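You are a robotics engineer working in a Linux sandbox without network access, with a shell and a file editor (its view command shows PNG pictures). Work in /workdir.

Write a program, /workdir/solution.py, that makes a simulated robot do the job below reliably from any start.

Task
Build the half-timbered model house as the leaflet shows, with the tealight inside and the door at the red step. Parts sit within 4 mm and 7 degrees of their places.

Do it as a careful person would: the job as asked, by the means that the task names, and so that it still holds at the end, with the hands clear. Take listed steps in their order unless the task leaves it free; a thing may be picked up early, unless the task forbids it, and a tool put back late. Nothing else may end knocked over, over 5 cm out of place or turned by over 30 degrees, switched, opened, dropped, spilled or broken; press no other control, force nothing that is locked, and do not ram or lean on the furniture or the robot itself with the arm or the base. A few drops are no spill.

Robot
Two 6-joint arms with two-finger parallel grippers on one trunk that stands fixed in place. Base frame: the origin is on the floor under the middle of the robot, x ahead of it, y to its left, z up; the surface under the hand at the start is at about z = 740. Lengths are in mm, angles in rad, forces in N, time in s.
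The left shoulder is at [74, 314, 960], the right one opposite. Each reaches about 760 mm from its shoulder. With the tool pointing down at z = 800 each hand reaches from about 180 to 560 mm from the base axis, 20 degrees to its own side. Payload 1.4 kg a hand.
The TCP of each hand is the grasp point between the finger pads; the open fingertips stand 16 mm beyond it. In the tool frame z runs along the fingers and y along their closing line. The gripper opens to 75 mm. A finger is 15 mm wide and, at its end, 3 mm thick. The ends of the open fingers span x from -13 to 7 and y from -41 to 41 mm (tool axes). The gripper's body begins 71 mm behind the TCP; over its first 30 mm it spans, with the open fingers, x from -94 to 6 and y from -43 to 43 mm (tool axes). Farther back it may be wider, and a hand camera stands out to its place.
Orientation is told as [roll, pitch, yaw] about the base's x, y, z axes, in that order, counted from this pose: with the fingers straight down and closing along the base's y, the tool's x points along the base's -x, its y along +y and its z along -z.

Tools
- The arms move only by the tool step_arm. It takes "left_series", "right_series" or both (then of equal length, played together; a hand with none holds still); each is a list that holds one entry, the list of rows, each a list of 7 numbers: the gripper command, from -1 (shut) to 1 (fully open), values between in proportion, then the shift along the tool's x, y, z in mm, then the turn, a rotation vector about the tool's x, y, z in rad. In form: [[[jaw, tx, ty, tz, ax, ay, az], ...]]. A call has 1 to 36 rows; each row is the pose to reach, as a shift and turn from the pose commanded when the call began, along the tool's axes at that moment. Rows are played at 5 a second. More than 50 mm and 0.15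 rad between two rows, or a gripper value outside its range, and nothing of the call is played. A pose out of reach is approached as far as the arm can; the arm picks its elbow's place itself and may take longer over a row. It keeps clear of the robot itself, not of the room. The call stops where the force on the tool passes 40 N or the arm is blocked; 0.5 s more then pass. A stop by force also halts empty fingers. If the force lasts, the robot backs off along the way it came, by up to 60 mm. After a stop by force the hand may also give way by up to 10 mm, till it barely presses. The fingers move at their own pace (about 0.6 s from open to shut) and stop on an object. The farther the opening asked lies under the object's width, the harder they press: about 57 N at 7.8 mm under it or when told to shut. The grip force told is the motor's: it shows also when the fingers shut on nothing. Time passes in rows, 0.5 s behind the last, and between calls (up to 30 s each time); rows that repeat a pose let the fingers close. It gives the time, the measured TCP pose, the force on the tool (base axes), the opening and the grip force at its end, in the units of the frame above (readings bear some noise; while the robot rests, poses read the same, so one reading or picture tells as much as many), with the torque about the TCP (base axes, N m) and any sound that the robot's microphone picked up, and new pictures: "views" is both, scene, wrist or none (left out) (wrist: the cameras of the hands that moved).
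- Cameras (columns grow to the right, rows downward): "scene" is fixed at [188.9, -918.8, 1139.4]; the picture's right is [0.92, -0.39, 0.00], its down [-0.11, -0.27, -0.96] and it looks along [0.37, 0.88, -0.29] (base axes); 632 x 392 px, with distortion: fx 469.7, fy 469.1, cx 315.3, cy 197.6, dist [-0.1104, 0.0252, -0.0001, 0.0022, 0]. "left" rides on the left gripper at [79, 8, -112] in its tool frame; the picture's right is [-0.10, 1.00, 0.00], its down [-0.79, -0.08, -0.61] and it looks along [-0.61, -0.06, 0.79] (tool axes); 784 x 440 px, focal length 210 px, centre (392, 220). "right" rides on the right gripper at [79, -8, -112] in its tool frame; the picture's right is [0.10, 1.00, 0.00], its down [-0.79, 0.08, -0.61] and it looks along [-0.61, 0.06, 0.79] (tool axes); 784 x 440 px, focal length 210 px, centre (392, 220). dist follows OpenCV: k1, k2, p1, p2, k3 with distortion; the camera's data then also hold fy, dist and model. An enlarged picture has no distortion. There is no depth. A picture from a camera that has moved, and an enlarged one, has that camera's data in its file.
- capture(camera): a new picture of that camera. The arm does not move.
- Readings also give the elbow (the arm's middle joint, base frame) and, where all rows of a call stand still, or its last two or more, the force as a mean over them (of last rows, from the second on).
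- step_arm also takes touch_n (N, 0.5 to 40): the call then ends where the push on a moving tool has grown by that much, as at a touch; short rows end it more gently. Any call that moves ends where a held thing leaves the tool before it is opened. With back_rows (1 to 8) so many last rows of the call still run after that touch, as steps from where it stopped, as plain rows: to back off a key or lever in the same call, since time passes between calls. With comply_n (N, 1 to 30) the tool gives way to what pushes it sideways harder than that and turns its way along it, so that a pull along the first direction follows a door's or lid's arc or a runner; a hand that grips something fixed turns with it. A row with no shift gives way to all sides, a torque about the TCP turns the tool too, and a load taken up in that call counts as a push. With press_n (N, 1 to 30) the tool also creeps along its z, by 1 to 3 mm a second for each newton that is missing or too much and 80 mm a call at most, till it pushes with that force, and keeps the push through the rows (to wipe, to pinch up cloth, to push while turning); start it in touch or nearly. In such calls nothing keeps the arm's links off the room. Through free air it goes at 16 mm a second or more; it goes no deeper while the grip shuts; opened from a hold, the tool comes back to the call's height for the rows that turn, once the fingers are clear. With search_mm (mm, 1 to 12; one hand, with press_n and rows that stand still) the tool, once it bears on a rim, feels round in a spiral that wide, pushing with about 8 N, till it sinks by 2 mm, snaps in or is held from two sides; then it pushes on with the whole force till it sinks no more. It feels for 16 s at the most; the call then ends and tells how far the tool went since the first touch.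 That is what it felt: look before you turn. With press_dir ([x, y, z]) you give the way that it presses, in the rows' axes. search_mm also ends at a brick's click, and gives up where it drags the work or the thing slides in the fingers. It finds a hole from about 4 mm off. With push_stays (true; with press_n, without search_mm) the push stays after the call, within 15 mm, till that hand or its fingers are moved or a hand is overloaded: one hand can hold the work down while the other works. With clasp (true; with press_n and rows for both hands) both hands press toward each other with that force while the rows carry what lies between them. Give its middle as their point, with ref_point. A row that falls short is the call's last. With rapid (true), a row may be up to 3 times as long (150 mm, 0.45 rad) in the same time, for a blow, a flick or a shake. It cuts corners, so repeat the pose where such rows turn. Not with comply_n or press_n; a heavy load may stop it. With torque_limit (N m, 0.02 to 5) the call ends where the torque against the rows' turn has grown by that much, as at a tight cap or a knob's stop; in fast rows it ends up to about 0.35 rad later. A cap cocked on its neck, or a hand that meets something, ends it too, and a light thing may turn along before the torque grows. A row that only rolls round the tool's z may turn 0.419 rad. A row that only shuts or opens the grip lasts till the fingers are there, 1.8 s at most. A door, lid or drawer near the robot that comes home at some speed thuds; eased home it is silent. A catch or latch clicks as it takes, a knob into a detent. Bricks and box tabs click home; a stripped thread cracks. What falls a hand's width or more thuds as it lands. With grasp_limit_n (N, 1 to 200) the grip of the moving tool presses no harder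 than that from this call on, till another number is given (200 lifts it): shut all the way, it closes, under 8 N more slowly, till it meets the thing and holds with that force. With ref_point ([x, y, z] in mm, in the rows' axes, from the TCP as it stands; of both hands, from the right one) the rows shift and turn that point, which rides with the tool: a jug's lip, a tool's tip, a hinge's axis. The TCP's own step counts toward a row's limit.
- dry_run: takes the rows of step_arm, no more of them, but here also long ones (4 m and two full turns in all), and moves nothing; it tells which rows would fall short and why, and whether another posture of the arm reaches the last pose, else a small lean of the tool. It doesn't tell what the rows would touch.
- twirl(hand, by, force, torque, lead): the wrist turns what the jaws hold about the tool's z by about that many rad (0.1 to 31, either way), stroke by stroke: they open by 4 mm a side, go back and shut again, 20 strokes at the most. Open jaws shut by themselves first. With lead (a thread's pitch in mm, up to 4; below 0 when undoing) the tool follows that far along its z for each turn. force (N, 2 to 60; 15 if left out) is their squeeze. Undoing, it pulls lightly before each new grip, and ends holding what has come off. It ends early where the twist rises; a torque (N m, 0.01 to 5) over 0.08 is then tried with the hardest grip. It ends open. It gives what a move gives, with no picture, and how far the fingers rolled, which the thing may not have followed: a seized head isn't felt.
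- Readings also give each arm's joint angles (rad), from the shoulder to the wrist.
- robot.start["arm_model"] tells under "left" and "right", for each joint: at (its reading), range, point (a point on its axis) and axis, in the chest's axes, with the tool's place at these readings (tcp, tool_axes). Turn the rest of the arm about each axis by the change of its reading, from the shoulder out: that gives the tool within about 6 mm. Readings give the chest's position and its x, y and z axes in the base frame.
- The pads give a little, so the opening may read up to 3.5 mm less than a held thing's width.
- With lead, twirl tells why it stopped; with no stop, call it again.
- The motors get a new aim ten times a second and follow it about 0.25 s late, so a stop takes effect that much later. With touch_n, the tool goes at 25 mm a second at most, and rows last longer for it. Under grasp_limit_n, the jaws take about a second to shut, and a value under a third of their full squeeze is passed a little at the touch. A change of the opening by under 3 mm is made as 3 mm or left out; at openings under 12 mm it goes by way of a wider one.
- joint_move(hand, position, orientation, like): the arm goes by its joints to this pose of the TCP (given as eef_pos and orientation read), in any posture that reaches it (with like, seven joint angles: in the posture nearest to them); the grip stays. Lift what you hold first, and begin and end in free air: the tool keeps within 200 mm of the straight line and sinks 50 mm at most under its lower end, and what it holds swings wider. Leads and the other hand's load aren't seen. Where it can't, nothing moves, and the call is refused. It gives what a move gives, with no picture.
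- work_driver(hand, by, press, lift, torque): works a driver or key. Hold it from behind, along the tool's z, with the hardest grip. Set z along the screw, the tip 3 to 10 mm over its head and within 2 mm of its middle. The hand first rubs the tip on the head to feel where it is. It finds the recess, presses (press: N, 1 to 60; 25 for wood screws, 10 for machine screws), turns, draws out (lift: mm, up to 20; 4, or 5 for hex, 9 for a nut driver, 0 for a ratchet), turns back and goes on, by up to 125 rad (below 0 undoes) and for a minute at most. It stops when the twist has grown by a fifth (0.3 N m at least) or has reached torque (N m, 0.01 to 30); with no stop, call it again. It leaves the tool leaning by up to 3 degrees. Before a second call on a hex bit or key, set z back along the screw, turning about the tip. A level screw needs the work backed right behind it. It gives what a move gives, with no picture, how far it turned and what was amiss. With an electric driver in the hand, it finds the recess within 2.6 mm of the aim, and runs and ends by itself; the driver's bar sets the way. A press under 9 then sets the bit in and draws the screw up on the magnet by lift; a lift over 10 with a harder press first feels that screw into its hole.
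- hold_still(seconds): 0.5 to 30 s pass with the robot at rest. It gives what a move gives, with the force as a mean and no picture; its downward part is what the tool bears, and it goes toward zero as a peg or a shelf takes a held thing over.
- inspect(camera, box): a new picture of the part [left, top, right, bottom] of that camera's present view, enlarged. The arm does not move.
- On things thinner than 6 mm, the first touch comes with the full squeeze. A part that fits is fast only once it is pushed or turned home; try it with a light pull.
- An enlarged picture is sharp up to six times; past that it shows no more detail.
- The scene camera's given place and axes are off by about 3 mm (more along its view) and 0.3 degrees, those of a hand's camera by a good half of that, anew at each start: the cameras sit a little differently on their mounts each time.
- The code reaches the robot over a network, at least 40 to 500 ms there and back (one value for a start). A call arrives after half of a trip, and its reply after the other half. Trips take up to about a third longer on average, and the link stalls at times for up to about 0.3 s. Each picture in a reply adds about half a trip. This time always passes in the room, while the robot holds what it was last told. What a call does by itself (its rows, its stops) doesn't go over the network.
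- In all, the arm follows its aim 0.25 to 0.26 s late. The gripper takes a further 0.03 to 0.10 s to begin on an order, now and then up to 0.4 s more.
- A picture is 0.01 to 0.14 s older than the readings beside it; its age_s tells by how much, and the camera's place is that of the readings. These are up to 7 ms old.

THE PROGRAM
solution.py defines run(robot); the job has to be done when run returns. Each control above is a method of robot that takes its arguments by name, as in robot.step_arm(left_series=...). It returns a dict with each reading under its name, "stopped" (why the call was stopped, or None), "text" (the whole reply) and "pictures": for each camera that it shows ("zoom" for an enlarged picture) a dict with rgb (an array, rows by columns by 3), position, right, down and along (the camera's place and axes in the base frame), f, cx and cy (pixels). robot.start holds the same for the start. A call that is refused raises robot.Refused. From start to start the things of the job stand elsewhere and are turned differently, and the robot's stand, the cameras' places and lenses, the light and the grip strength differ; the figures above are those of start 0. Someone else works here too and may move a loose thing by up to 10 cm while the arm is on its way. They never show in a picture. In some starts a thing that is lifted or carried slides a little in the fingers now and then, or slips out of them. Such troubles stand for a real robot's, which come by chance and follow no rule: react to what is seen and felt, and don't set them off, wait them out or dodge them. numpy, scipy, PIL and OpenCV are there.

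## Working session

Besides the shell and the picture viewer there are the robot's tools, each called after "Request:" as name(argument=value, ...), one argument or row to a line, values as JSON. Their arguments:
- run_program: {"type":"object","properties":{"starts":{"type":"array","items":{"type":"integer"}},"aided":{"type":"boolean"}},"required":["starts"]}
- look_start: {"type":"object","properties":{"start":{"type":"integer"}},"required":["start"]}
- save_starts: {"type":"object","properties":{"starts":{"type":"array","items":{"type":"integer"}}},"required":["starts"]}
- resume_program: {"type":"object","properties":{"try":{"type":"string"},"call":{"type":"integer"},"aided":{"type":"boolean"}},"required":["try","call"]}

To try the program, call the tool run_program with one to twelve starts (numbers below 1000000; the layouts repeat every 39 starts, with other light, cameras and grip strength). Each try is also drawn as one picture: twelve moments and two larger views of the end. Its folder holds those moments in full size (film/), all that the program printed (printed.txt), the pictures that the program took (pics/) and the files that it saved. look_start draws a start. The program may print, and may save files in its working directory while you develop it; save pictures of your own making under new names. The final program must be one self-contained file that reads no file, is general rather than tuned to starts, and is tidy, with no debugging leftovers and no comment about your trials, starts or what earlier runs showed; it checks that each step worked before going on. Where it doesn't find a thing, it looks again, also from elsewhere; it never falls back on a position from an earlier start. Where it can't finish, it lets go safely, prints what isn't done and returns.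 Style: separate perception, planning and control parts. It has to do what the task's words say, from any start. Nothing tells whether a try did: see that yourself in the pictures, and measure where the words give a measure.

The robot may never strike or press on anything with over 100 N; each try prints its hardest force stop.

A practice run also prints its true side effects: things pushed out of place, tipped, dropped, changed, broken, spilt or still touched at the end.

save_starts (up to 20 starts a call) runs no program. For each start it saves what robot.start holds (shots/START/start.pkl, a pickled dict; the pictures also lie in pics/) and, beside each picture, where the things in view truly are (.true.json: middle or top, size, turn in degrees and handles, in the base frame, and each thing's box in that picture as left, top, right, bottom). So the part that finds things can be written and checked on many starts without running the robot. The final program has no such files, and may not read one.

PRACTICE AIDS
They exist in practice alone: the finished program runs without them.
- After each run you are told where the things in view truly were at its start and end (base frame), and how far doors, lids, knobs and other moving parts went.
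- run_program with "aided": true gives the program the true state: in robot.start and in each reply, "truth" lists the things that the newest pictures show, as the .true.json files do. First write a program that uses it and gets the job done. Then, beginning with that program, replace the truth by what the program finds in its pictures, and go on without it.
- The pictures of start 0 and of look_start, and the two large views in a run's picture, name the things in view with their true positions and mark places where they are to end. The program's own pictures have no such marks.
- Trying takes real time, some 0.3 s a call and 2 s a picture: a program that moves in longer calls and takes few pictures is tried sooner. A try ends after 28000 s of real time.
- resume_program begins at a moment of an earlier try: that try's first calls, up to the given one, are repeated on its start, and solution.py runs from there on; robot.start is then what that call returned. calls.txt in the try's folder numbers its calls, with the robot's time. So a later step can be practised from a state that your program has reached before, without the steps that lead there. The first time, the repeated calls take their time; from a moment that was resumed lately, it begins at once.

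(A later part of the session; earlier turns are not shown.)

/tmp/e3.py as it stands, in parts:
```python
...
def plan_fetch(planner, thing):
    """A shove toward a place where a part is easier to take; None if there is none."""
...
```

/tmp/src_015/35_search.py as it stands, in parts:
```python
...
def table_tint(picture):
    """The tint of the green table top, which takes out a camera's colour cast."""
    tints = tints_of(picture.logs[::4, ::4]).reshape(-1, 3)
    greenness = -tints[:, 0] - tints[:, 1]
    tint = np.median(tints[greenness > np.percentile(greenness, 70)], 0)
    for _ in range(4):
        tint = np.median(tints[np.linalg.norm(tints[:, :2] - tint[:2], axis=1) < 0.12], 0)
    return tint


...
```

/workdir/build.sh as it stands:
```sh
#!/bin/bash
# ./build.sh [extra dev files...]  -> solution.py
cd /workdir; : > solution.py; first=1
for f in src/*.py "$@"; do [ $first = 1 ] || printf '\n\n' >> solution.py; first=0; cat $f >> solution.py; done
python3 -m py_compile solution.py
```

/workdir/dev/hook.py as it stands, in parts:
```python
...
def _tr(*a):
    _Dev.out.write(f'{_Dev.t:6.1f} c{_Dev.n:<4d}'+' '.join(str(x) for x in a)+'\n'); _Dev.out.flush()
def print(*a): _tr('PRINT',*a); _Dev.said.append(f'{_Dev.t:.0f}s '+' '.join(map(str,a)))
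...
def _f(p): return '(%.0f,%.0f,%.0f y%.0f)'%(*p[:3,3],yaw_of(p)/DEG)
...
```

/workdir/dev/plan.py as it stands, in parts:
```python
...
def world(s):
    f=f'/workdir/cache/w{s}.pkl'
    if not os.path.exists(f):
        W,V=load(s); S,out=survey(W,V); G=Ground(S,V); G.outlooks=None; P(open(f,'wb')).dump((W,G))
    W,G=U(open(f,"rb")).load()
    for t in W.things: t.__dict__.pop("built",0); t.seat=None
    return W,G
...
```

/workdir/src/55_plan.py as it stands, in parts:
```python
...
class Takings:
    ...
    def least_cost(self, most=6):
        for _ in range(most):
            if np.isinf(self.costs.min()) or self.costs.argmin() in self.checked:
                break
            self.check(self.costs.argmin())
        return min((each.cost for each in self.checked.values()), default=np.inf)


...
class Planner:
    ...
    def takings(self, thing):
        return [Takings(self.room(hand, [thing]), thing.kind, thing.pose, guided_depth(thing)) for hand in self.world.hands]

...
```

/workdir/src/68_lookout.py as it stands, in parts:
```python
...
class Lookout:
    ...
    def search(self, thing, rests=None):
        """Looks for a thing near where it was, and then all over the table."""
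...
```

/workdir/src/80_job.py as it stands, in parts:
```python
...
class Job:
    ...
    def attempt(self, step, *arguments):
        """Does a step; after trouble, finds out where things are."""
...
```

```bash
cd /workdir && sed -i 's/greenness > np.percentile(greenness, 70)/greenness >= np.percentile(greenness, 70)/' src/35_search.py && cat > dev/shoves.py <<'E'
def _build(j):
    for t in j.world.things:
        if t.support is None and t.kind.holds and t.known:
            for _ in range(4):
                c=min(x.least_cost() for x in j.planner.takings(t)); _tr('COST',t.kind.name,_f(t.pose),f'{c:.1f}')
                sh=c>3 and plan_fetch(j.planner,t)
                if not sh: break
                j.attempt(j.carry_out,sh)
Job.build=_build
Job.finish=lambda j:None
E
./build.sh dev/hook.py dev/shoves.py
```

```text
(no output)
```

Request:
run_program(
  starts=[3,9,10,26,27,28,29,30,31,32,33,34],
  aided=true,
)

```text
start 3: the program ran to its end; ended at 165 s after 76 calls; force stops 0; side effects: none; picture: runs/016_start3/film.png
truly, at the start (base frame, mm): house plinth middle [420.0, 5.0, 754.0], turned -84.0 degrees; electric tealight middle [670.0, 74.0, 756.0], turned -133.0 degrees; corner post middle [281.0, 412.0, 803.0], turned -16.0 degrees; corner post middle [331.0, 398.0, 803.0], turned -106.0 degrees; corner post middle [381.0, 384.0, 803.0], turned -16.0 degrees; corner post middle [267.0, 362.0, 803.0], turned -106.0 degrees; wall post middle [317.0, 348.0, 797.0], turned -16.0 degrees; wall post middle [367.0, 334.0, 797.0], turned -106.0 degrees; door panel middle [454.0, 294.0, 783.0], turned -92.0 degrees; window panel middle [451.0, 186.0, 783.0], turned -92.0 degrees; plaster panel middle [500.0, 293.0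, 783.0], turned -92.0 degrees; plaster panel middle [497.0, 185.0, 783.0], turned -92.0 degrees; brick panel middle [546.0, 291.0, 783.0], turned -92.0 degrees; brick panel middle [543.0, 183.0, 783.0], turned -92.0 degrees; timber frame middle [418.0, -215.0, 747.0], turned 33.0 degrees; house gable middle [391.0, -388.0, 777.0], turned -44.0 degrees
truly, at the end (base frame, mm): house plinth middle [336.0, 29.0, 754.0], turned -75.0 degrees; electric tealight middle [670.0, 74.0, 756.0], turned -133.0 degrees; corner post middle [281.0, 412.0, 803.0], turned -16.0 degrees; corner post middle [331.0, 398.0, 803.0], turned -106.0 degrees; corner post middle [381.0, 384.0, 803.0], turned -16.0 degrees; corner post middle [267.0, 362.0, 803.0], turned -106.0 degrees; wall post middle [317.0, 348.0, 797.0], turned -16.0 degrees; wall post middle [367.0, 334.0, 797.0], turned -106.0 degrees; door panel middle [454.0, 294.0, 783.0], turned -92.0 degrees; window panel middle [451.0, 186.0, 783.0], turned -92.0 degrees; plaster panel middle [500.0, 293.0, 783.0], turned -92.0 degrees; plaster panel middle [497.0, 185.0, 783.0], turned -92.0 degrees; brick panel middle [546.0, 291.0, 783.0], turned -92.0 degrees; brick panel middle [543.0, 183.0, 783.0], turned -92.0 degrees; timber frame middle [418.0, -215.0, 747.0], turned 33.0 degrees; house gable middle [391.0, -388.0, 777.0], turned -44.0 degrees
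built 0 t 164 pics 16 cpu 44

start 9: the program ran to its end; ended at 170 s after 81 calls; force stops 0; side effects: none; picture: runs/016_start9/film.png
truly, at the start (base frame, mm): house plinth middle [431.0, 122.0, 754.0], turned -8.0 degrees; corner post middle [399.0, 570.0, 803.0], turned -14.0 degrees; corner post middle [449.0, 558.0, 803.0], turned -104.0 degrees; corner post middle [500.0, 545.0, 803.0], turned -14.0 degrees; corner post middle [386.0, 520.0, 803.0], turned -104.0 degrees; wall post middle [437.0, 507.0, 797.0], turned -14.0 degrees; wall post middle [487.0, 495.0, 797.0], turned -104.0 degrees; door panel middle [441.0, 394.0, 783.0], turned -85.0 degrees; window panel middle [450.0, 286.0, 783.0], turned -85.0 degrees; plaster panel middle [487.0, 398.0, 783.0], turned -85.0 degrees; plaster panel middle [496.0, 290.0, 783.0], turned -85.0 degrees; brick panel middle [533.0, 402.0, 783.0], turned -85.0 degrees; brick panel middle [542.0, 294.0, 783.0], turned -85.0 degrees; timber frame middle [444.0, -172.0, 747.0], turned -81.0 degrees; house gable middle [731.0, -113.0, 777.0], turned -2.0 degrees; house gable middle [543.0, -391.0, 777.0], turned -9.0 degrees
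truly, at the end (base frame, mm): house plinth middle [403.0, 113.0, 754.0], turned -13.0 degrees; electric tealight middle [663.0, 247.0, 756.0], turned 86.0 degrees; corner post middle [399.0, 570.0, 803.0], turned -14.0 degrees; corner post middle [449.0, 558.0, 803.0], turned -104.0 degrees; corner post middle [500.0, 545.0, 803.0], turned -14.0 degrees; corner post middle [386.0, 520.0, 803.0], turned -104.0 degrees; wall post middle [437.0, 507.0, 797.0], turned -14.0 degrees; wall post middle [487.0, 495.0, 797.0], turned -104.0 degrees; door panel middle [441.0, 394.0, 783.0], turned -85.0 degrees; window panel middle [450.0, 286.0, 783.0], turned -85.0 degrees; plaster panel middle [487.0, 398.0, 783.0], turned -85.0 degrees; plaster panel middle [496.0, 290.0, 783.0], turned -85.0 degrees; brick panel middle [533.0, 402.0, 783.0], turned -85.0 degrees; brick panel middle [542.0, 294.0, 783.0], turned -85.0 degrees; timber frame middle [444.0, -172.0, 747.0], turned -81.0 degrees; house gable middle [731.0, -113.0, 777.0], turned -2.0 degrees
built 0 t 170 pics 18 cpu 58 75s left arm can't reach that far.

start 10: the program ran to its end; ended at 348 s after 169 calls; force stops 0; side effects: none; picture: runs/016_start10/film.png
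truly, at the start (base frame, mm): house plinth middle [456.0, -92.0, 754.0], turned -95.0 degrees; electric tealight middle [578.0, 175.0, 756.0], turned 9.0 degrees; corner post middle [374.0, 419.0, 803.0], turned -34.0 degrees; corner post middle [417.0, 390.0, 803.0], turned -124.0 degrees; corner post middle [460.0, 360.0, 803.0], turned -34.0 degrees; corner post middle [344.0, 376.0, 803.0], turned -124.0 degrees; wall post middle [387.0, 346.0, 797.0], turned -34.0 degrees; wall post middle [431.0, 317.0, 797.0], turned -124.0 degrees; door panel middle [350.0, 201.0, 783.0], turned -85.0 degrees; window panel middle [358.0, 93.0, 783.0], turned -85.0 degrees; plaster panel middle [395.0, 204.0, 783.0], turned -85.0 degrees; plaster panel middle [404.0, 97.0, 783.0], turned -85.0 degrees; brick panel middle [441.0, 208.0, 783.0], turned -85.0 degrees; brick panel middle [450.0, 100.0, 783.0], turned -85.0 degrees; timber frame middle [261.0, -276.0, 747.0], turned 130.0 degrees; house gable middle [481.0, -445.0, 777.0], turned -88.0 degrees
truly, at the end (base frame, mm): house plinth middle [357.0, -94.0, 754.0], turned -30.0 degrees; electric tealight middle [578.0, 175.0, 756.0], turned 9.0 degrees; corner post middle [374.0, 419.0, 803.0], turned -34.0 degrees; corner post middle [417.0, 390.0, 803.0], turned -124.0 degrees; corner post middle [460.0, 360.0, 803.0], turned -34.0 degrees; corner post middle [344.0, 376.0, 803.0], turned -124.0 degrees; wall post middle [387.0, 346.0, 797.0], turned -34.0 degrees; wall post middle [431.0, 317.0, 797.0], turned -124.0 degrees; door panel middle [350.0, 201.0, 783.0], turned -85.0 degrees; window panel middle [358.0, 93.0, 783.0], turned -85.0 degrees; plaster panel middle [395.0, 204.0, 783.0], turned -85.0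 degrees; plaster panel middle [404.0, 97.0, 783.0], turned -85.0 degrees; brick panel middle [441.0, 208.0, 783.0], turned -85.0 degrees; brick panel middle [450.0, 100.0, 783.0], turned -85.0 degrees; timber frame middle [261.0, -276.0, 747.0], turned 130.0 degrees; house gable middle [481.0, -445.0, 777.0], turned -88.0 degrees
built 0 t 347 pics 41 cpu 69 255s plinth isn't where it was. | 271s roof half isn't where it was. | 284s roof half isn't where it was. | 314s roof half isn't where it was.

start 26: the program ran to its end; ended at 520 s after 248 calls; force stops 1, the hardest at 40 N; side effects: none; picture: runs/016_start26/film.png
truly, at the start (base frame, mm): house plinth middle [509.0, -26.0, 754.0], turned -92.0 degrees; electric tealight middle [675.0, 188.0, 756.0], turned -21.0 degrees; corner post middle [367.0, 390.0, 803.0], turned 2.0 degrees; corner post middle [419.0, 392.0, 803.0], turned -88.0 degrees; corner post middle [471.0, 393.0, 803.0], turned 2.0 degrees; corner post middle [369.0, 338.0, 803.0], turned -88.0 degrees; wall post middle [421.0, 340.0, 797.0], turned 2.0 degrees; wall post middle [473.0, 341.0, 797.0], turned -88.0 degrees; door panel middle [489.0, 254.0, 783.0], turned -90.0 degrees; window panel middle [489.0, 146.0, 783.0], turned -90.0 degrees; plaster panel middle [535.0, 254.0, 783.0], turned -90.0 degrees; plaster panel middle [535.0, 146.0, 783.0], turned -90.0 degrees; brick panel middle [581.0, 254.0, 783.0], turned -90.0 degrees; brick panel middle [581.0, 146.0, 783.0], turned -90.0 degrees; timber frame middle [401.0, -208.0, 747.0], turned -178.0 degrees; house gable middle [543.0, -348.0, 777.0], turned -174.0 degrees
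truly, at the end (base frame, mm): house plinth middle [368.0, -46.0, 754.0], turned -79.0 degrees; electric tealight middle [675.0, 188.0, 756.0], turned -21.0 degrees; corner post middle [367.0, 390.0, 803.0], turned 2.0 degrees; corner post middle [419.0, 392.0, 803.0], turned -88.0 degrees; corner post middle [471.0, 393.0, 803.0], turned 2.0 degrees; corner post middle [369.0, 338.0, 803.0], turned -88.0 degrees; wall post middle [421.0, 340.0, 797.0], turned 2.0 degrees; wall post middle [473.0, 341.0, 797.0], turned -88.0 degrees; door panel middle [489.0, 254.0, 783.0], turned -90.0 degrees; window panel middle [489.0, 146.0, 783.0], turned -90.0 degrees; plaster panel middle [535.0, 254.0, 783.0], turned -90.0 degrees; plaster panel middle [535.0, 146.0, 783.0], turned -90.0 degrees; brick panel middle [581.0, 254.0, 783.0], turned -90.0 degrees; brick panel middle [581.0, 146.0, 783.0], turned -90.0 degrees; timber frame middle [333.0, -287.0, 747.0], turned -155.0 degrees; house gable middle [543.0, -348.0, 777.0], turned -174.0 degrees
built 0 t 519 pics 55 cpu 100 35s timber frame isn't where it was. | 487s right arm stopped: stopped in row 3 (right hand): the force on the tool passed its limit at 40 N (the readings are from after the stop); the commanded pose is now the measured one.

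start 27: the program ran to its end; ended at 118 s after 56 calls; force stops 0; side effects: none; picture: runs/016_start27/film.png
truly, at the start (base frame, mm): house plinth middle [371.0, 53.0, 754.0], turned 158.0 degrees; electric tealight middle [631.0, 240.0, 756.0], turned 157.0 degrees; corner post middle [402.0, 506.0, 803.0], turned 7.0 degrees; corner post middle [453.0, 512.0, 803.0], turned -83.0 degrees; corner post middle [505.0, 519.0, 803.0], turned 7.0 degrees; corner post middle [408.0, 454.0, 803.0], turned -83.0 degrees; wall post middle [460.0, 461.0, 797.0], turned 7.0 degrees; wall post middle [511.0, 467.0, 797.0], turned -83.0 degrees; door panel middle [417.0, 361.0, 783.0], turned -92.0 degrees; window panel middle [414.0, 253.0, 783.0], turned -92.0 degrees; plaster panel middle [463.0, 360.0, 783.0], turned -92.0 degrees; plaster panel middle [460.0, 252.0, 783.0], turned -92.0 degrees; brick panel middle [509.0, 358.0, 783.0], turned -92.0 degrees; brick panel middle [506.0, 250.0, 783.0], turned -92.0 degrees; timber frame middle [349.0, -178.0, 747.0], turned -59.0 degrees; house gable middle [313.0, -410.0, 777.0], turned 149.0 degrees
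truly, at the end (base frame, mm): house plinth middle [326.0, 113.0, 754.0], turned 158.0 degrees; electric tealight middle [631.0, 240.0, 756.0], turned 157.0 degrees; corner post middle [402.0, 506.0, 803.0], turned 7.0 degrees; corner post middle [453.0, 512.0, 803.0], turned -83.0 degrees; corner post middle [505.0, 519.0, 803.0], turned 7.0 degrees; corner post middle [408.0, 454.0, 803.0], turned -83.0 degrees; wall post middle [460.0, 461.0, 797.0], turned 7.0 degrees; wall post middle [511.0, 467.0, 797.0], turned -83.0 degrees; door panel middle [417.0, 361.0, 783.0], turned -92.0 degrees; window panel middle [414.0, 253.0, 783.0], turned -92.0 degrees; plaster panel middle [460.0, 252.0, 783.0], turned -92.0 degrees; brick panel middle [509.0, 358.0, 783.0], turned -92.0 degrees; brick panel middle [506.0, 250.0, 783.0], turned -92.0 degrees; timber frame middle [349.0, -178.0, 747.0], turned -59.0 degrees; house gable middle [313.0, -410.0, 777.0], turned 149.0 degrees; house gable middle [649.0, -307.0, 777.0], turned -44.0 degrees
built 0 t 118 pics 17 cpu 38 47s plinth isn't where it was.

start 28: the program ran to its end; ended at 612 s after 332 calls; force stops 0; side effects: none; picture: runs/016_start28/film.png
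truly, at the start (base frame, mm): house plinth middle [484.0, 8.0, 754.0], turned -97.0 degrees; electric tealight middle [652.0, 143.0, 756.0], turned 39.0 degrees; corner post middle [359.0, 494.0, 803.0], turned -27.0 degrees; corner post middle [406.0, 471.0, 803.0], turned -117.0 degrees; corner post middle [452.0, 447.0, 803.0], turned -27.0 degrees; corner post middle [336.0, 448.0, 803.0], turned -117.0 degrees; wall post middle [382.0, 424.0, 797.0], turned -27.0 degrees; wall post middle [428.0, 401.0, 797.0], turned -117.0 degrees; door panel middle [427.0, 298.0, 783.0], turned -87.0 degrees; window panel middle [433.0, 190.0, 783.0], turned -87.0 degrees; plaster panel middle [472.0, 300.0, 783.0], turned -87.0 degrees; plaster panel middle [479.0, 192.0, 783.0], turned -87.0 degrees; brick panel middle [518.0, 303.0, 783.0], turned -87.0 degrees; brick panel middle [524.0, 195.0, 783.0], turned -87.0 degrees; timber frame middle [428.0, -243.0, 747.0], turned 112.0 degrees; house gable middle [593.0, -468.0, 777.0], turned -32.0 degrees
truly, at the end (base frame, mm): house plinth middle [328.0, 78.0, 754.0], turned -59.0 degrees; electric tealight middle [652.0, 143.0, 756.0], turned 39.0 degrees; corner post middle [359.0, 494.0, 803.0], turned -27.0 degrees; corner post middle [406.0, 471.0, 803.0], turned -117.0 degrees; corner post middle [452.0, 447.0, 803.0], turned -27.0 degrees; corner post middle [336.0, 448.0, 803.0], turned -117.0 degrees; wall post middle [382.0, 424.0, 797.0], turned -27.0 degrees; wall post middle [428.0, 401.0, 797.0], turned -117.0 degrees; door panel middle [427.0, 298.0, 783.0], turned -87.0 degrees; window panel middle [433.0, 190.0, 783.0], turned -87.0 degrees; plaster panel middle [472.0, 300.0, 783.0], turned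 -87.0 degrees; plaster panel middle [479.0, 192.0, 783.0], turned -87.0 degrees; brick panel middle [518.0, 303.0, 783.0], turned -87.0 degrees; brick panel middle [524.0, 195.0, 783.0], turned -87.0 degrees; timber frame middle [428.0, -243.0, 747.0], turned 112.0 degrees; house gable middle [580.0, -464.0, 777.0], turned -23.0 degrees
built 0 t 612 pics 69 cpu 140 515s roof half isn't where it was.

start 29: the program ran to its end; ended at 143 s after 77 calls; force stops 0; side effects: none; picture: runs/016_start29/film.png
truly, at the start (base frame, mm): house plinth middle [320.0, 78.0, 754.0], turned -95.0 degrees; electric tealight middle [659.0, 138.0, 756.0], turned -44.0 degrees; corner post middle [374.0, 414.0, 803.0], turned 2.0 degrees; corner post middle [426.0, 416.0, 803.0], turned -88.0 degrees; corner post middle [478.0, 418.0, 803.0], turned 2.0 degrees; corner post middle [376.0, 362.0, 803.0], turned -88.0 degrees; wall post middle [428.0, 364.0, 797.0], turned 2.0 degrees; wall post middle [480.0, 366.0, 797.0], turned -88.0 degrees; door panel middle [454.0, 268.0, 783.0], turned -90.0 degrees; window panel middle [453.0, 160.0, 783.0], turned -90.0 degrees; plaster panel middle [500.0, 268.0, 783.0], turned -90.0 degrees; plaster panel middle [499.0, 160.0, 783.0], turned -90.0 degrees; brick panel middle [546.0, 268.0, 783.0], turned -90.0 degrees; brick panel middle [545.0, 160.0, 783.0], turned -90.0 degrees; timber frame middle [438.0, -273.0, 747.0], turned 172.0 degrees; house gable middle [642.0, -378.0, 777.0], turned 145.0 degrees
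truly, at the end (base frame, mm): house plinth middle [323.0, 81.0, 754.0], turned -82.0 degrees; electric tealight middle [659.0, 138.0, 756.0], turned -44.0 degrees; corner post middle [374.0, 414.0, 803.0], turned 2.0 degrees; corner post middle [426.0, 416.0, 803.0], turned -88.0 degrees; corner post middle [478.0, 418.0, 803.0], turned 2.0 degrees; corner post middle [376.0, 362.0, 803.0], turned -88.0 degrees; wall post middle [428.0, 364.0, 797.0], turned 2.0 degrees; wall post middle [480.0, 366.0, 797.0], turned -88.0 degrees; door panel middle [454.0, 268.0, 783.0], turned -90.0 degrees; window panel middle [453.0, 160.0, 783.0], turned -90.0 degrees; plaster panel middle [500.0, 268.0, 783.0], turned -90.0 degrees; plaster panel middle [499.0, 160.0, 783.0], turned -90.0 degrees; brick panel middle [546.0, 268.0, 783.0], turned -90.0 degrees; brick panel middle [545.0, 160.0, 783.0], turned -90.0 degrees; timber frame middle [438.0, -273.0, 747.0], turned 172.0 degrees; house gable middle [642.0, -378.0, 777.0], turned 145.0 degrees
built 0 t 143 pics 20 cpu 38 81s plinth isn't where it was. | 109s plinth isn't where it was.

start 30: the program ran to its end; ended at 169 s after 79 calls; force stops 0; side effects: none; picture: runs/016_start30/film.png
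truly, at the start (base frame, mm): house plinth middle [378.0, -65.0, 754.0], turned 164.0 degrees; electric tealight middle [551.0, 114.0, 756.0], turned -60.0 degrees; corner post middle [330.0, 412.0, 803.0], turned -4.0 degrees; corner post middle [382.0, 409.0, 803.0], turned -94.0 degrees; corner post middle [433.0, 406.0, 803.0], turned -4.0 degrees; corner post middle [326.0, 360.0, 803.0], turned -94.0 degrees; wall post middle [378.0, 357.0, 797.0], turned -4.0 degrees; wall post middle [430.0, 354.0, 797.0], turned -94.0 degrees; door panel middle [357.0, 220.0, 783.0], turned -79.0 degrees; window panel middle [378.0, 114.0, 783.0], turned -79.0 degrees; plaster panel middle [403.0, 228.0, 783.0], turned -79.0 degrees; plaster panel middle [423.0, 122.0, 783.0], turned -79.0 degrees; brick panel middle [448.0, 237.0, 783.0], turned -79.0 degrees; brick panel middle [468.0, 131.0, 783.0], turned -79.0 degrees; timber frame middle [457.0, -274.0, 747.0], turned -91.0 degrees; house gable middle [388.0, -443.0, 777.0], turned -62.0 degrees
truly, at the end (base frame, mm): house plinth middle [361.0, -50.0, 754.0], turned 168.0 degrees; electric tealight middle [551.0, 114.0, 756.0], turned -60.0 degrees; corner post middle [330.0, 412.0, 803.0], turned -4.0 degrees; corner post middle [382.0, 409.0, 803.0], turned -94.0 degrees; corner post middle [433.0, 406.0, 803.0], turned -4.0 degrees; corner post middle [326.0, 360.0, 803.0], turned -94.0 degrees; wall post middle [378.0, 357.0, 797.0], turned -4.0 degrees; wall post middle [430.0, 354.0, 797.0], turned -94.0 degrees; door panel middle [357.0, 220.0, 783.0], turned -79.0 degrees; window panel middle [378.0, 114.0, 783.0], turned -79.0 degrees; plaster panel middle [403.0, 228.0, 783.0], turned -79.0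 degrees; plaster panel middle [423.0, 122.0, 783.0], turned -79.0 degrees; brick panel middle [448.0, 237.0, 783.0], turned -79.0 degrees; brick panel middle [468.0, 131.0, 783.0], turned -79.0 degrees; timber frame middle [457.0, -274.0, 747.0], turned -91.0 degrees; house gable middle [388.0, -443.0, 777.0], turned -62.0 degrees
built 0 t 169 pics 17 cpu 54 102s roof half stands elsewhere now.

start 31: the program ran to its end; ended at 190 s after 95 calls; force stops 0; side effects: none; picture: runs/016_start31/film.png
truly, at the start (base frame, mm): house plinth middle [459.0, -16.0, 754.0], turned 0.0 degrees; electric tealight middle [730.0, 42.0, 756.0], turned -119.0 degrees; corner post middle [383.0, 408.0, 803.0], turned 3.0 degrees; corner post middle [435.0, 411.0, 803.0], turned -87.0 degrees; corner post middle [487.0, 414.0, 803.0], turned 3.0 degrees; corner post middle [386.0, 356.0, 803.0], turned -87.0 degrees; wall post middle [438.0, 359.0, 797.0], turned 3.0 degrees; wall post middle [490.0, 362.0, 797.0], turned -87.0 degrees; door panel middle [421.0, 265.0, 783.0], turned -93.0 degrees; window panel middle [416.0, 157.0, 783.0], turned -93.0 degrees; plaster panel middle [467.0, 262.0, 783.0], turned -93.0 degrees; plaster panel middle [462.0, 154.0, 783.0], turned -93.0 degrees; brick panel middle [513.0, 260.0, 783.0], turned -93.0 degrees; brick panel middle [507.0, 152.0, 783.0], turned -93.0 degrees; timber frame middle [473.0, -205.0, 747.0], turned -151.0 degrees; house gable middle [402.0, -404.0, 777.0], turned -46.0 degrees
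truly, at the end (base frame, mm): house plinth middle [342.0, 1.0, 754.0], turned -1.0 degrees; corner post middle [383.0, 408.0, 803.0], turned 3.0 degrees; corner post middle [435.0, 411.0, 803.0], turned -87.0 degrees; corner post middle [487.0, 414.0, 803.0], turned 3.0 degrees; corner post middle [386.0, 356.0, 803.0], turned -87.0 degrees; wall post middle [438.0, 359.0, 797.0], turned 3.0 degrees; wall post middle [490.0, 362.0, 797.0], turned -87.0 degrees; door panel middle [421.0, 265.0, 783.0], turned -93.0 degrees; window panel middle [416.0, 157.0, 783.0], turned -93.0 degrees; plaster panel middle [462.0, 154.0, 783.0], turned -93.0 degrees; brick panel middle [507.0, 152.0, 783.0], turned -93.0 degrees; timber frame middle [473.0, -205.0, 747.0], turned -151.0 degrees; house gable middle [402.0, -404.0, 777.0], turned -46.0 degrees; house gable middle [552.0, -412.0, 777.0], turned -32.0 degrees; ridge beam middle [663.0, -54.0, 758.0], turned -98.0 degrees; roof half middle [693.0, -273.0, 761.0], turned -86.0 degrees
built 0 t 189 pics 23 cpu 41 162s chimney isn't where it was. | 189s chimney isn't where it was.

start 32: the program ran to its end; ended at 741 s after 354 calls; force stops 0; side effects: none; picture: runs/016_start32/film.png
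truly, at the start (base frame, mm): house plinth middle [573.0, -100.0, 754.0], turned -88.0 degrees; electric tealight middle [761.0, -46.0, 756.0], turned 86.0 degrees; corner post middle [437.0, 398.0, 803.0], turned -5.0 degrees; corner post middle [489.0, 394.0, 803.0], turned -95.0 degrees; corner post middle [540.0, 389.0, 803.0], turned -5.0 degrees; corner post middle [432.0, 346.0, 803.0], turned -95.0 degrees; wall post middle [484.0, 342.0, 797.0], turned -5.0 degrees; wall post middle [536.0, 337.0, 797.0], turned -95.0 degrees; door panel middle [457.0, 197.0, 783.0], turned -84.0 degrees; window panel middle [469.0, 89.0, 783.0], turned -84.0 degrees; plaster panel middle [503.0, 201.0, 783.0], turned -84.0 degrees; plaster panel middle [515.0, 94.0, 783.0], turned -84.0 degrees; brick panel middle [549.0, 206.0, 783.0], turned -84.0 degrees; brick panel middle [560.0, 99.0, 783.0], turned -84.0 degrees; timber frame middle [380.0, -74.0, 747.0], turned -84.0 degrees; house gable middle [720.0, -488.0, 777.0], turned 13.0 degrees
truly, at the end (base frame, mm): house plinth middle [444.0, -129.0, 754.0], turned -68.0 degrees; electric tealight middle [761.0, -46.0, 756.0], turned 86.0 degrees; corner post middle [437.0, 398.0, 803.0], turned -5.0 degrees; corner post middle [489.0, 394.0, 803.0], turned -95.0 degrees; corner post middle [540.0, 389.0, 803.0], turned -5.0 degrees; corner post middle [432.0, 346.0, 803.0], turned -95.0 degrees; wall post middle [484.0, 342.0, 797.0], turned -5.0 degrees; wall post middle [536.0, 337.0, 797.0], turned -95.0 degrees; door panel middle [457.0, 197.0, 783.0], turned -84.0 degrees; window panel middle [469.0, 89.0, 783.0], turned -84.0 degrees; plaster panel middle [503.0, 201.0, 783.0], turned -84.0 degrees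; plaster panel middle [515.0, 94.0, 783.0], turned -84.0 degrees; brick panel middle [549.0, 206.0, 783.0], turned -84.0 degrees; brick panel middle [560.0, 99.0, 783.0], turned -84.0 degrees; timber frame middle [321.0, 166.0, 747.0], turned -99.0 degrees; house gable middle [693.0, -510.0, 777.0], turned 43.0 degrees
built 0 t 741 pics 77 cpu 144 714s gable isn't where it was.

start 33: the program ran to its end; ended at 402 s after 208 calls; force stops 0; side effects: none; picture: runs/016_start33/film.png
truly, at the start (base frame, mm): house plinth middle [493.0, 10.0, 754.0], turned -97.0 degrees; electric tealight middle [647.0, 20.0, 756.0], turned 61.0 degrees; corner post middle [373.0, 447.0, 803.0], turned 21.0 degrees; corner post middle [421.0, 466.0, 803.0], turned -69.0 degrees; corner post middle [470.0, 485.0, 803.0], turned 21.0 degrees; corner post middle [391.0, 399.0, 803.0], turned -69.0 degrees; wall post middle [440.0, 418.0, 797.0], turned 21.0 degrees; wall post middle [488.0, 436.0, 797.0], turned -69.0 degrees; door panel middle [415.0, 297.0, 783.0], turned -90.0 degrees; window panel middle [416.0, 189.0, 783.0], turned -90.0 degrees; plaster panel middle [461.0, 297.0, 783.0], turned -90.0 degrees; plaster panel middle [462.0, 189.0, 783.0], turned -90.0 degrees; brick panel middle [507.0, 298.0, 783.0], turned -90.0 degrees; brick panel middle [508.0, 190.0, 783.0], turned -90.0 degrees; timber frame middle [464.0, -249.0, 747.0], turned -88.0 degrees; house gable middle [446.0, -426.0, 777.0], turned -95.0 degrees
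truly, at the end (base frame, mm): house plinth middle [365.0, 15.0, 754.0], turned -19.0 degrees; electric tealight middle [647.0, 20.0, 756.0], turned 61.0 degrees; corner post middle [366.0, 466.0, 804.0], turned 21.0 degrees; corner post middle [421.0, 466.0, 803.0], turned -69.0 degrees; corner post middle [470.0, 485.0, 803.0], turned 21.0 degrees; corner post middle [379.0, 431.0, 798.0], turned -69.0 degrees; wall post middle [440.0, 418.0, 797.0], turned 21.0 degrees; wall post middle [488.0, 436.0, 797.0], turned -69.0 degrees; door panel middle [416.0, 298.0, 783.0], turned -90.0 degrees; window panel middle [419.0, 190.0, 783.0], turned -90.0 degrees; plaster panel middle [462.0, 298.0, 783.0], turned -90.0 degrees; plaster panel middle [463.0, 190.0, 783.0], turned -90.0 degrees; brick panel middle [508.0, 298.0, 783.0], turned -90.0 degrees; brick panel middle [509.0, 190.0, 783.0], turned -90.0 degrees; timber frame middle [464.0, -249.0, 747.0], turned -88.0 degrees; house gable middle [446.0, -426.0, 777.0], turned -95.0 degrees
built 0 t 402 pics 46 cpu 89 241s plinth isn't where it was. | 268s plinth isn't where it was. | 327s plinth isn't where it was.

start 34: the program ran to its end; ended at 86 s after 42 calls; force stops 0; side effects: none; picture: runs/016_start34/film.png
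truly, at the start (base frame, mm): house plinth middle [303.0, -6.0, 754.0], turned 153.0 degrees; electric tealight middle [659.0, 100.0, 756.0], turned -172.0 degrees; corner post middle [385.0, 462.0, 803.0], turned -3.0 degrees; corner post middle [436.0, 459.0, 803.0], turned -93.0 degrees; corner post middle [488.0, 457.0, 803.0], turned -3.0 degrees; corner post middle [382.0, 410.0, 803.0], turned -93.0 degrees; wall post middle [434.0, 408.0, 797.0], turned -3.0 degrees; wall post middle [485.0, 405.0, 797.0], turned -93.0 degrees; door panel middle [440.0, 294.0, 783.0], turned -83.0 degrees; window panel middle [452.0, 187.0, 783.0], turned -83.0 degrees; plaster panel middle [485.0, 299.0, 783.0], turned -83.0 degrees; plaster panel middle [498.0, 192.0, 783.0], turned -83.0 degrees; brick panel middle [531.0, 305.0, 783.0], turned -83.0 degrees; brick panel middle [543.0, 197.0, 783.0], turned -83.0 degrees; timber frame middle [442.0, -226.0, 747.0], turned -90.0 degrees; house gable middle [401.0, -382.0, 777.0], turned -108.0 degrees
truly, at the end (base frame, mm): house plinth middle [339.0, -14.0, 754.0], turned -171.0 degrees; electric tealight middle [659.0, 100.0, 756.0], turned -172.0 degrees; corner post middle [385.0, 462.0, 803.0], turned -3.0 degrees; corner post middle [436.0, 459.0, 803.0], turned -93.0 degrees; corner post middle [488.0, 457.0, 803.0], turned -3.0 degrees; corner post middle [382.0, 410.0, 803.0], turned -93.0 degrees; wall post middle [434.0, 408.0, 797.0], turned -3.0 degrees; wall post middle [485.0, 405.0, 797.0], turned -93.0 degrees; door panel middle [440.0, 294.0, 783.0], turned -83.0 degrees; window panel middle [452.0, 187.0, 783.0], turned -83.0 degrees; plaster panel middle [485.0, 299.0, 783.0], turned -83.0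 degrees; plaster panel middle [498.0, 192.0, 783.0], turned -83.0 degrees; brick panel middle [531.0, 305.0, 783.0], turned -83.0 degrees; brick panel middle [543.0, 197.0, 783.0], turned -83.0 degrees; timber frame middle [442.0, -226.0, 747.0], turned -90.0 degrees; house gable middle [401.0, -382.0, 777.0], turned -108.0 degrees
built 0 t 85 pics 10 cpu 21
```

```bash
cd /workdir; for s in 3 9 10 26 27 28 29 30 31 32 33 34; do cp runs/016_start$s/world.pkl cache/w$s.pkl; done; python3 - <<'E'
import re,glob
for s in (3,9,10,26,27,28,29,30,31,32,33,34):
    out=[]
    for l in open(f'/workdir/runs/016_start{s}/trace.txt'):
        m=re.search(r'c(\d+) +SHOVE (\w+).* (left|right) \((-?\d+),(-?\d+),\d+ y(-?\d+)\) -> \((-?\d+),(-?\d+),\d+ y(-?\d+)\) lean (\d+) ?(top)?',l)
        if m:
            v=list(map(int,m.groups()[3:9])); out.append(f"\n  c{m[1]} {m[2][:4]}{m[3][0]}{m[10]}{m[11] or ''} want {v[3]-v[0]},{v[4]-v[1]},{(v[5]-v[2]+180)%360-180}")
        m=re.search(r'(SHOVED|FOUND).*\((-?\d+),(-?\d+),\d+ y(-?\d+)\)',l)
        if m and out: out.append(f" {'got' if m[1]=='SHOVED' else 'FOUND'} {int(m[2])-v[0]},{int(m[3])-v[1]},{(int(m[4])-v[2]+180)%360-180}")
        if 'SET ' in l: out.append(' [SET]')
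    print(s,''.join(out).replace('\n  ',' | '))
E
```

```text
3  | c10 plinl0 want -72,-30,11 got -64,-48,19 | c27 plinr0 want -12,79,-10 got -20,76,-9 | c44 roofl20 want 10,-18,12 got 7,-15,14 | c60 roofl20 want 15,-15,12 got 9,-9,11
9  | c10 plinl0 want -83,0,-7 got -43,-4,-4 | c25 roofl44 want -64,-10,21 | c31 roofl40 want -21,3,-12 got -42,-3,0 | c48 roofl30 want -30,-3,10 got -19,-5,14 | c64 roofl30 want -21,-3,-12 got -13,0,-17
10  | c10 plinr10 want -60,-17,18 got -41,-1,13 | c26 plinl0 want 1,-29,9 got -4,-12,4 | c43 plinl0 want 16,-33,4 got 2,-19,4 | c58 plinr0 want -50,-15,22 got -22,1,8 | c73 plinl0 want -48,-21,22 got -42,-23,18 | c90 plinr0 want 26,18,7 got 24,19,8 | c106 plinr0 want -47,41,18 FOUND -15,24,9 | c124 roofl40top want -30,-25,5 FOUND -1,40,90 | c129 roofl40top want -78,26,8 FOUND 83,-7,-90 | c134 roofl62top want -61,-54,10 FOUND -15,-9,4 | c152 roofl60top want -38,-6,-3 got -14,-5,0
26  [SET] | c35 plinr10 want -52,2,-21 got -5,0,-2 | c50 plinr10 want -68,0,-17 got -2,-1,0 | c64 plinr10 want -53,3,-21 got -5,0,-2 | c79 plinr20 want -83,-5,-4 got -6,0,0 | c92 plinr10 want -84,-5,-4 got -20,1,1 | c106 plinr10 want -83,-6,-5 got -7,2,0 | c120 plinr10 want -40,-4,-3 got -5,0,0 | c135 plinr0 want -52,4,-21 got -1,1,0 | c150 plinr0 want -52,4,-22 got 0,-1,0 | c163 plinr10 want -84,-5,-5 got -10,2,-1 | c177 plinr10 want -84,-6,-4 got -9,1,0 | c192 plinr10 want -37,-6,5 got -13,3,3 | c208 plinl0 want -77,-19,11 got -65,-29,14 | c225 plinr0 want -4,82,7 | c233 timbr0 want 15,-69,20 got 7,-71,23
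27  | c19 plinl10 want -57,26,18 FOUND -39,56,-1 | c24 roofl10 want 19,61,-22 got 23,49,-32 | c40 gablr36 want -33,20,-35 got -43,22,-31
28  [SET] | c26 plinl20 want -78,-14,11 got -17,-6,4 | c41 plinl10 want -37,-7,5 got -18,-9,2 | c58 plinl10 want -68,5,17 got -11,0,2 | c71 plinl10 want -69,2,17 got -20,-3,6 | c84 plinl0 want -52,-5,21 got -49,-22,19 | c99 plinr0 want -45,68,-7 got -44,61,-4 | c116 plinl0 want -8,37,3 got 2,25,4 | c133 plinl0 want -16,25,-8 got 3,-2,0 | c150 plinl0 want -8,36,-4 got 0,0,0 | c164 plinl0 want -16,25,-8 got 0,0,0 | c178 plinl0 want -16,25,-9 got 1,1,0 | c192 plinl0 want -23,31,-3 got -1,-2,0 | c207 plinl0 want -8,37,-5 got 0,0,0 | c222 plinl0 want -16,25,-9 got -1,1,-1 | c237 plinl0 want -25,79,7 got -1,30,6 | c251 roofl20 want 4,21,-12 got 6,18,-16 | c266 roofl50top want -74,35,-10 FOUND -31,23,-6 | c283 roofl50 want 7,19,12 got 7,16,16 | c299 roofl50top want -20,-19,-12 got -1,-3,-1 | c315 gablr20 want -17,7,16 got -12,4,9
29  | c10 plinl0 want -9,-37,3 got -12,-25,4 | c26 plinl0 want 4,62,18 FOUND 6,18,5 | c44 plinl0 want -2,63,18 FOUND 3,11,4 | c62 roofl30 want -21,-4,12 got -23,-5,18
30  | c10 plinr0 want -35,16,3 got -32,13,4 | c26 roofl50 want -33,30,-25 got 4,28,-38 | c43 roofl30top want -81,16,-8 | c46 roofl40top want -81,2,-10 got -72,-4,-5 | c63 roofl50 want -2,31,10 got 1,23,15
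31  | c10 plinl20 want -77,-22,9 got -47,-10,1 | c25 plinr0 want -76,21,-10 got -73,24,-2 | c42 roofl40 want -62,13,22 got -54,7,37 | c58 chimr50 want 28,12,-53 FOUND 9,-4,-95 | c77 chimr50 want 29,9,-53 FOUND 17,-9,1
32  [SET] | c32 plinr30 want -82,-17,-5 got -10,-2,0 | c45 plinr20 want -82,-16,-5 got -12,-1,0 | c59 plinr20 want -68,2,16 got -57,20,16 | c75 plinr20 want -64,-25,-16 got -2,-2,-1 | c89 plinr20 want -75,-37,-4 got -1,0,0 | c101 plinr20 want -64,-24,-17 got -10,-8,-3 | c115 plinr10 want -66,-20,-17 got -4,-3,-1 | c129 plinr10 want -66,-19,-17 got 0,0,0 | c142 plinr10 want -68,-12,17 got -11,3,3 | c156 plinr0 want -63,5,-18 got -2,-1,-1 | c172 plinr10 want -51,-14,-21 got -1,0,0 | c186 plinr10 want -51,-14,-21 got -7,-4,-3 | c201 plinr0 want -62,8,-18 got -4,0,0 | c216 plinr10 want -31,-11,-8 got 1,0,0 | c233 plinl0 want 2,-29,8 got -6,-28,11 | c250 roofl53top want -20,19,11 got -6,11,1 | c265 roofl20 want 8,-29,10 got 12,-27,14 | c282 roofl36top want -27,-61,21 got -22,-31,22 | c298 roofr10 want 3,-21,12 got 6,-15,14 | c315 roofr50 want -11,29,10 got -13,25,16 | c331 gablr40 want -33,-20,36 FOUND 4,3,-179 | c338 gablr44 want -33,-20,35 got -31,-22,29
33  [SET] [SET] | c42 plinl10 want -61,-16,18 got -20,-6,8 | c58 plinl10 want -75,-25,11 got -55,-38,14 | c74 plinr0 want -5,29,8 got -5,24,5 | c90 plinl0 want -65,-21,17 got -54,-28,15 | c106 plinr0 want 43,30,21 FOUND 24,17,12 | c124 plinr0 want -45,44,18 FOUND -22,30,10 | c141 plinl0 want 23,-18,9 got 16,-13,5 | c157 plinr10 want -54,31,18 FOUND -18,19,8 | c175 roofl30top want -69,-43,10 got -42,-22,9 | c191 roofl40top want -57,13,24 got -72,28,0
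34  | c10 plinl0 want 34,59,17 got 36,49,16 | c26 plinl0 want 11,-62,19 got 4,-55,21
```

```bash
cd /workdir; wc -l src/*.py dev/*.py; ls runs
```

```text
    16 src/00_head.py
   268 src/10_geometry.py
   230 src/20_parts.py
    99 src/25_arm.py
   203 src/30_vision.py
   148 src/35_search.py
   212 src/40_world.py
   151 src/45_sight.py
    65 src/47_ground.py
   145 src/50_room.py
   348 src/55_plan.py
   154 src/56_shove.py
   101 src/57_site.py
   168 src/60_control.py
    47 src/65_crew.py
   151 src/68_lookout.py
   181 src/70_skills.py
   110 src/80_job.py
    58 dev/ba.py
    34 dev/base0.py
    93 dev/base1.py
     7 dev/calls.py
    11 dev/ed.py
    19 dev/exp_far.py
     5 dev/first.py
   207 dev/geometry_old.py
    87 dev/hook.py
    29 dev/kin0.py
     8 dev/lenient.py
    67 dev/lib.py
   103 dev/mock.py
    67 dev/models.py
     9 dev/multi.py
    17 dev/new.py
    70 dev/plan.py
    10 dev/shoves.py
    18 dev/snap.py
     9 dev/stat.py
    44 dev/surv.py
   201 dev/vision_old.py
  3970 total
002_start1
004_start0
005_start0
006_start0
007_start0
008_start0
009_start0
009_start1
009_start2
010_start0
010_start1
010_start10
010_start11
010_start2
010_start3
010_start4
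010_start5
010_start6
010_start7
010_start8
010_start9
011_start0
011_start5
012_start12
012_start13
012_start14
012_start15
012_start16
012_start17
012_start18
012_start19
013_start12
013_start13
013_start14
013_start15
014_start14
014_start15
015_start16
015_start17
015_start18
015_start19
015_start20
015_start21
015_start22
015_start23
015_start24
015_start25
016_start10
016_start26
016_start27
016_start28
016_start29
016_start3
016_start30
016_start31
016_start32
016_start33
016_start34
016_start9
```

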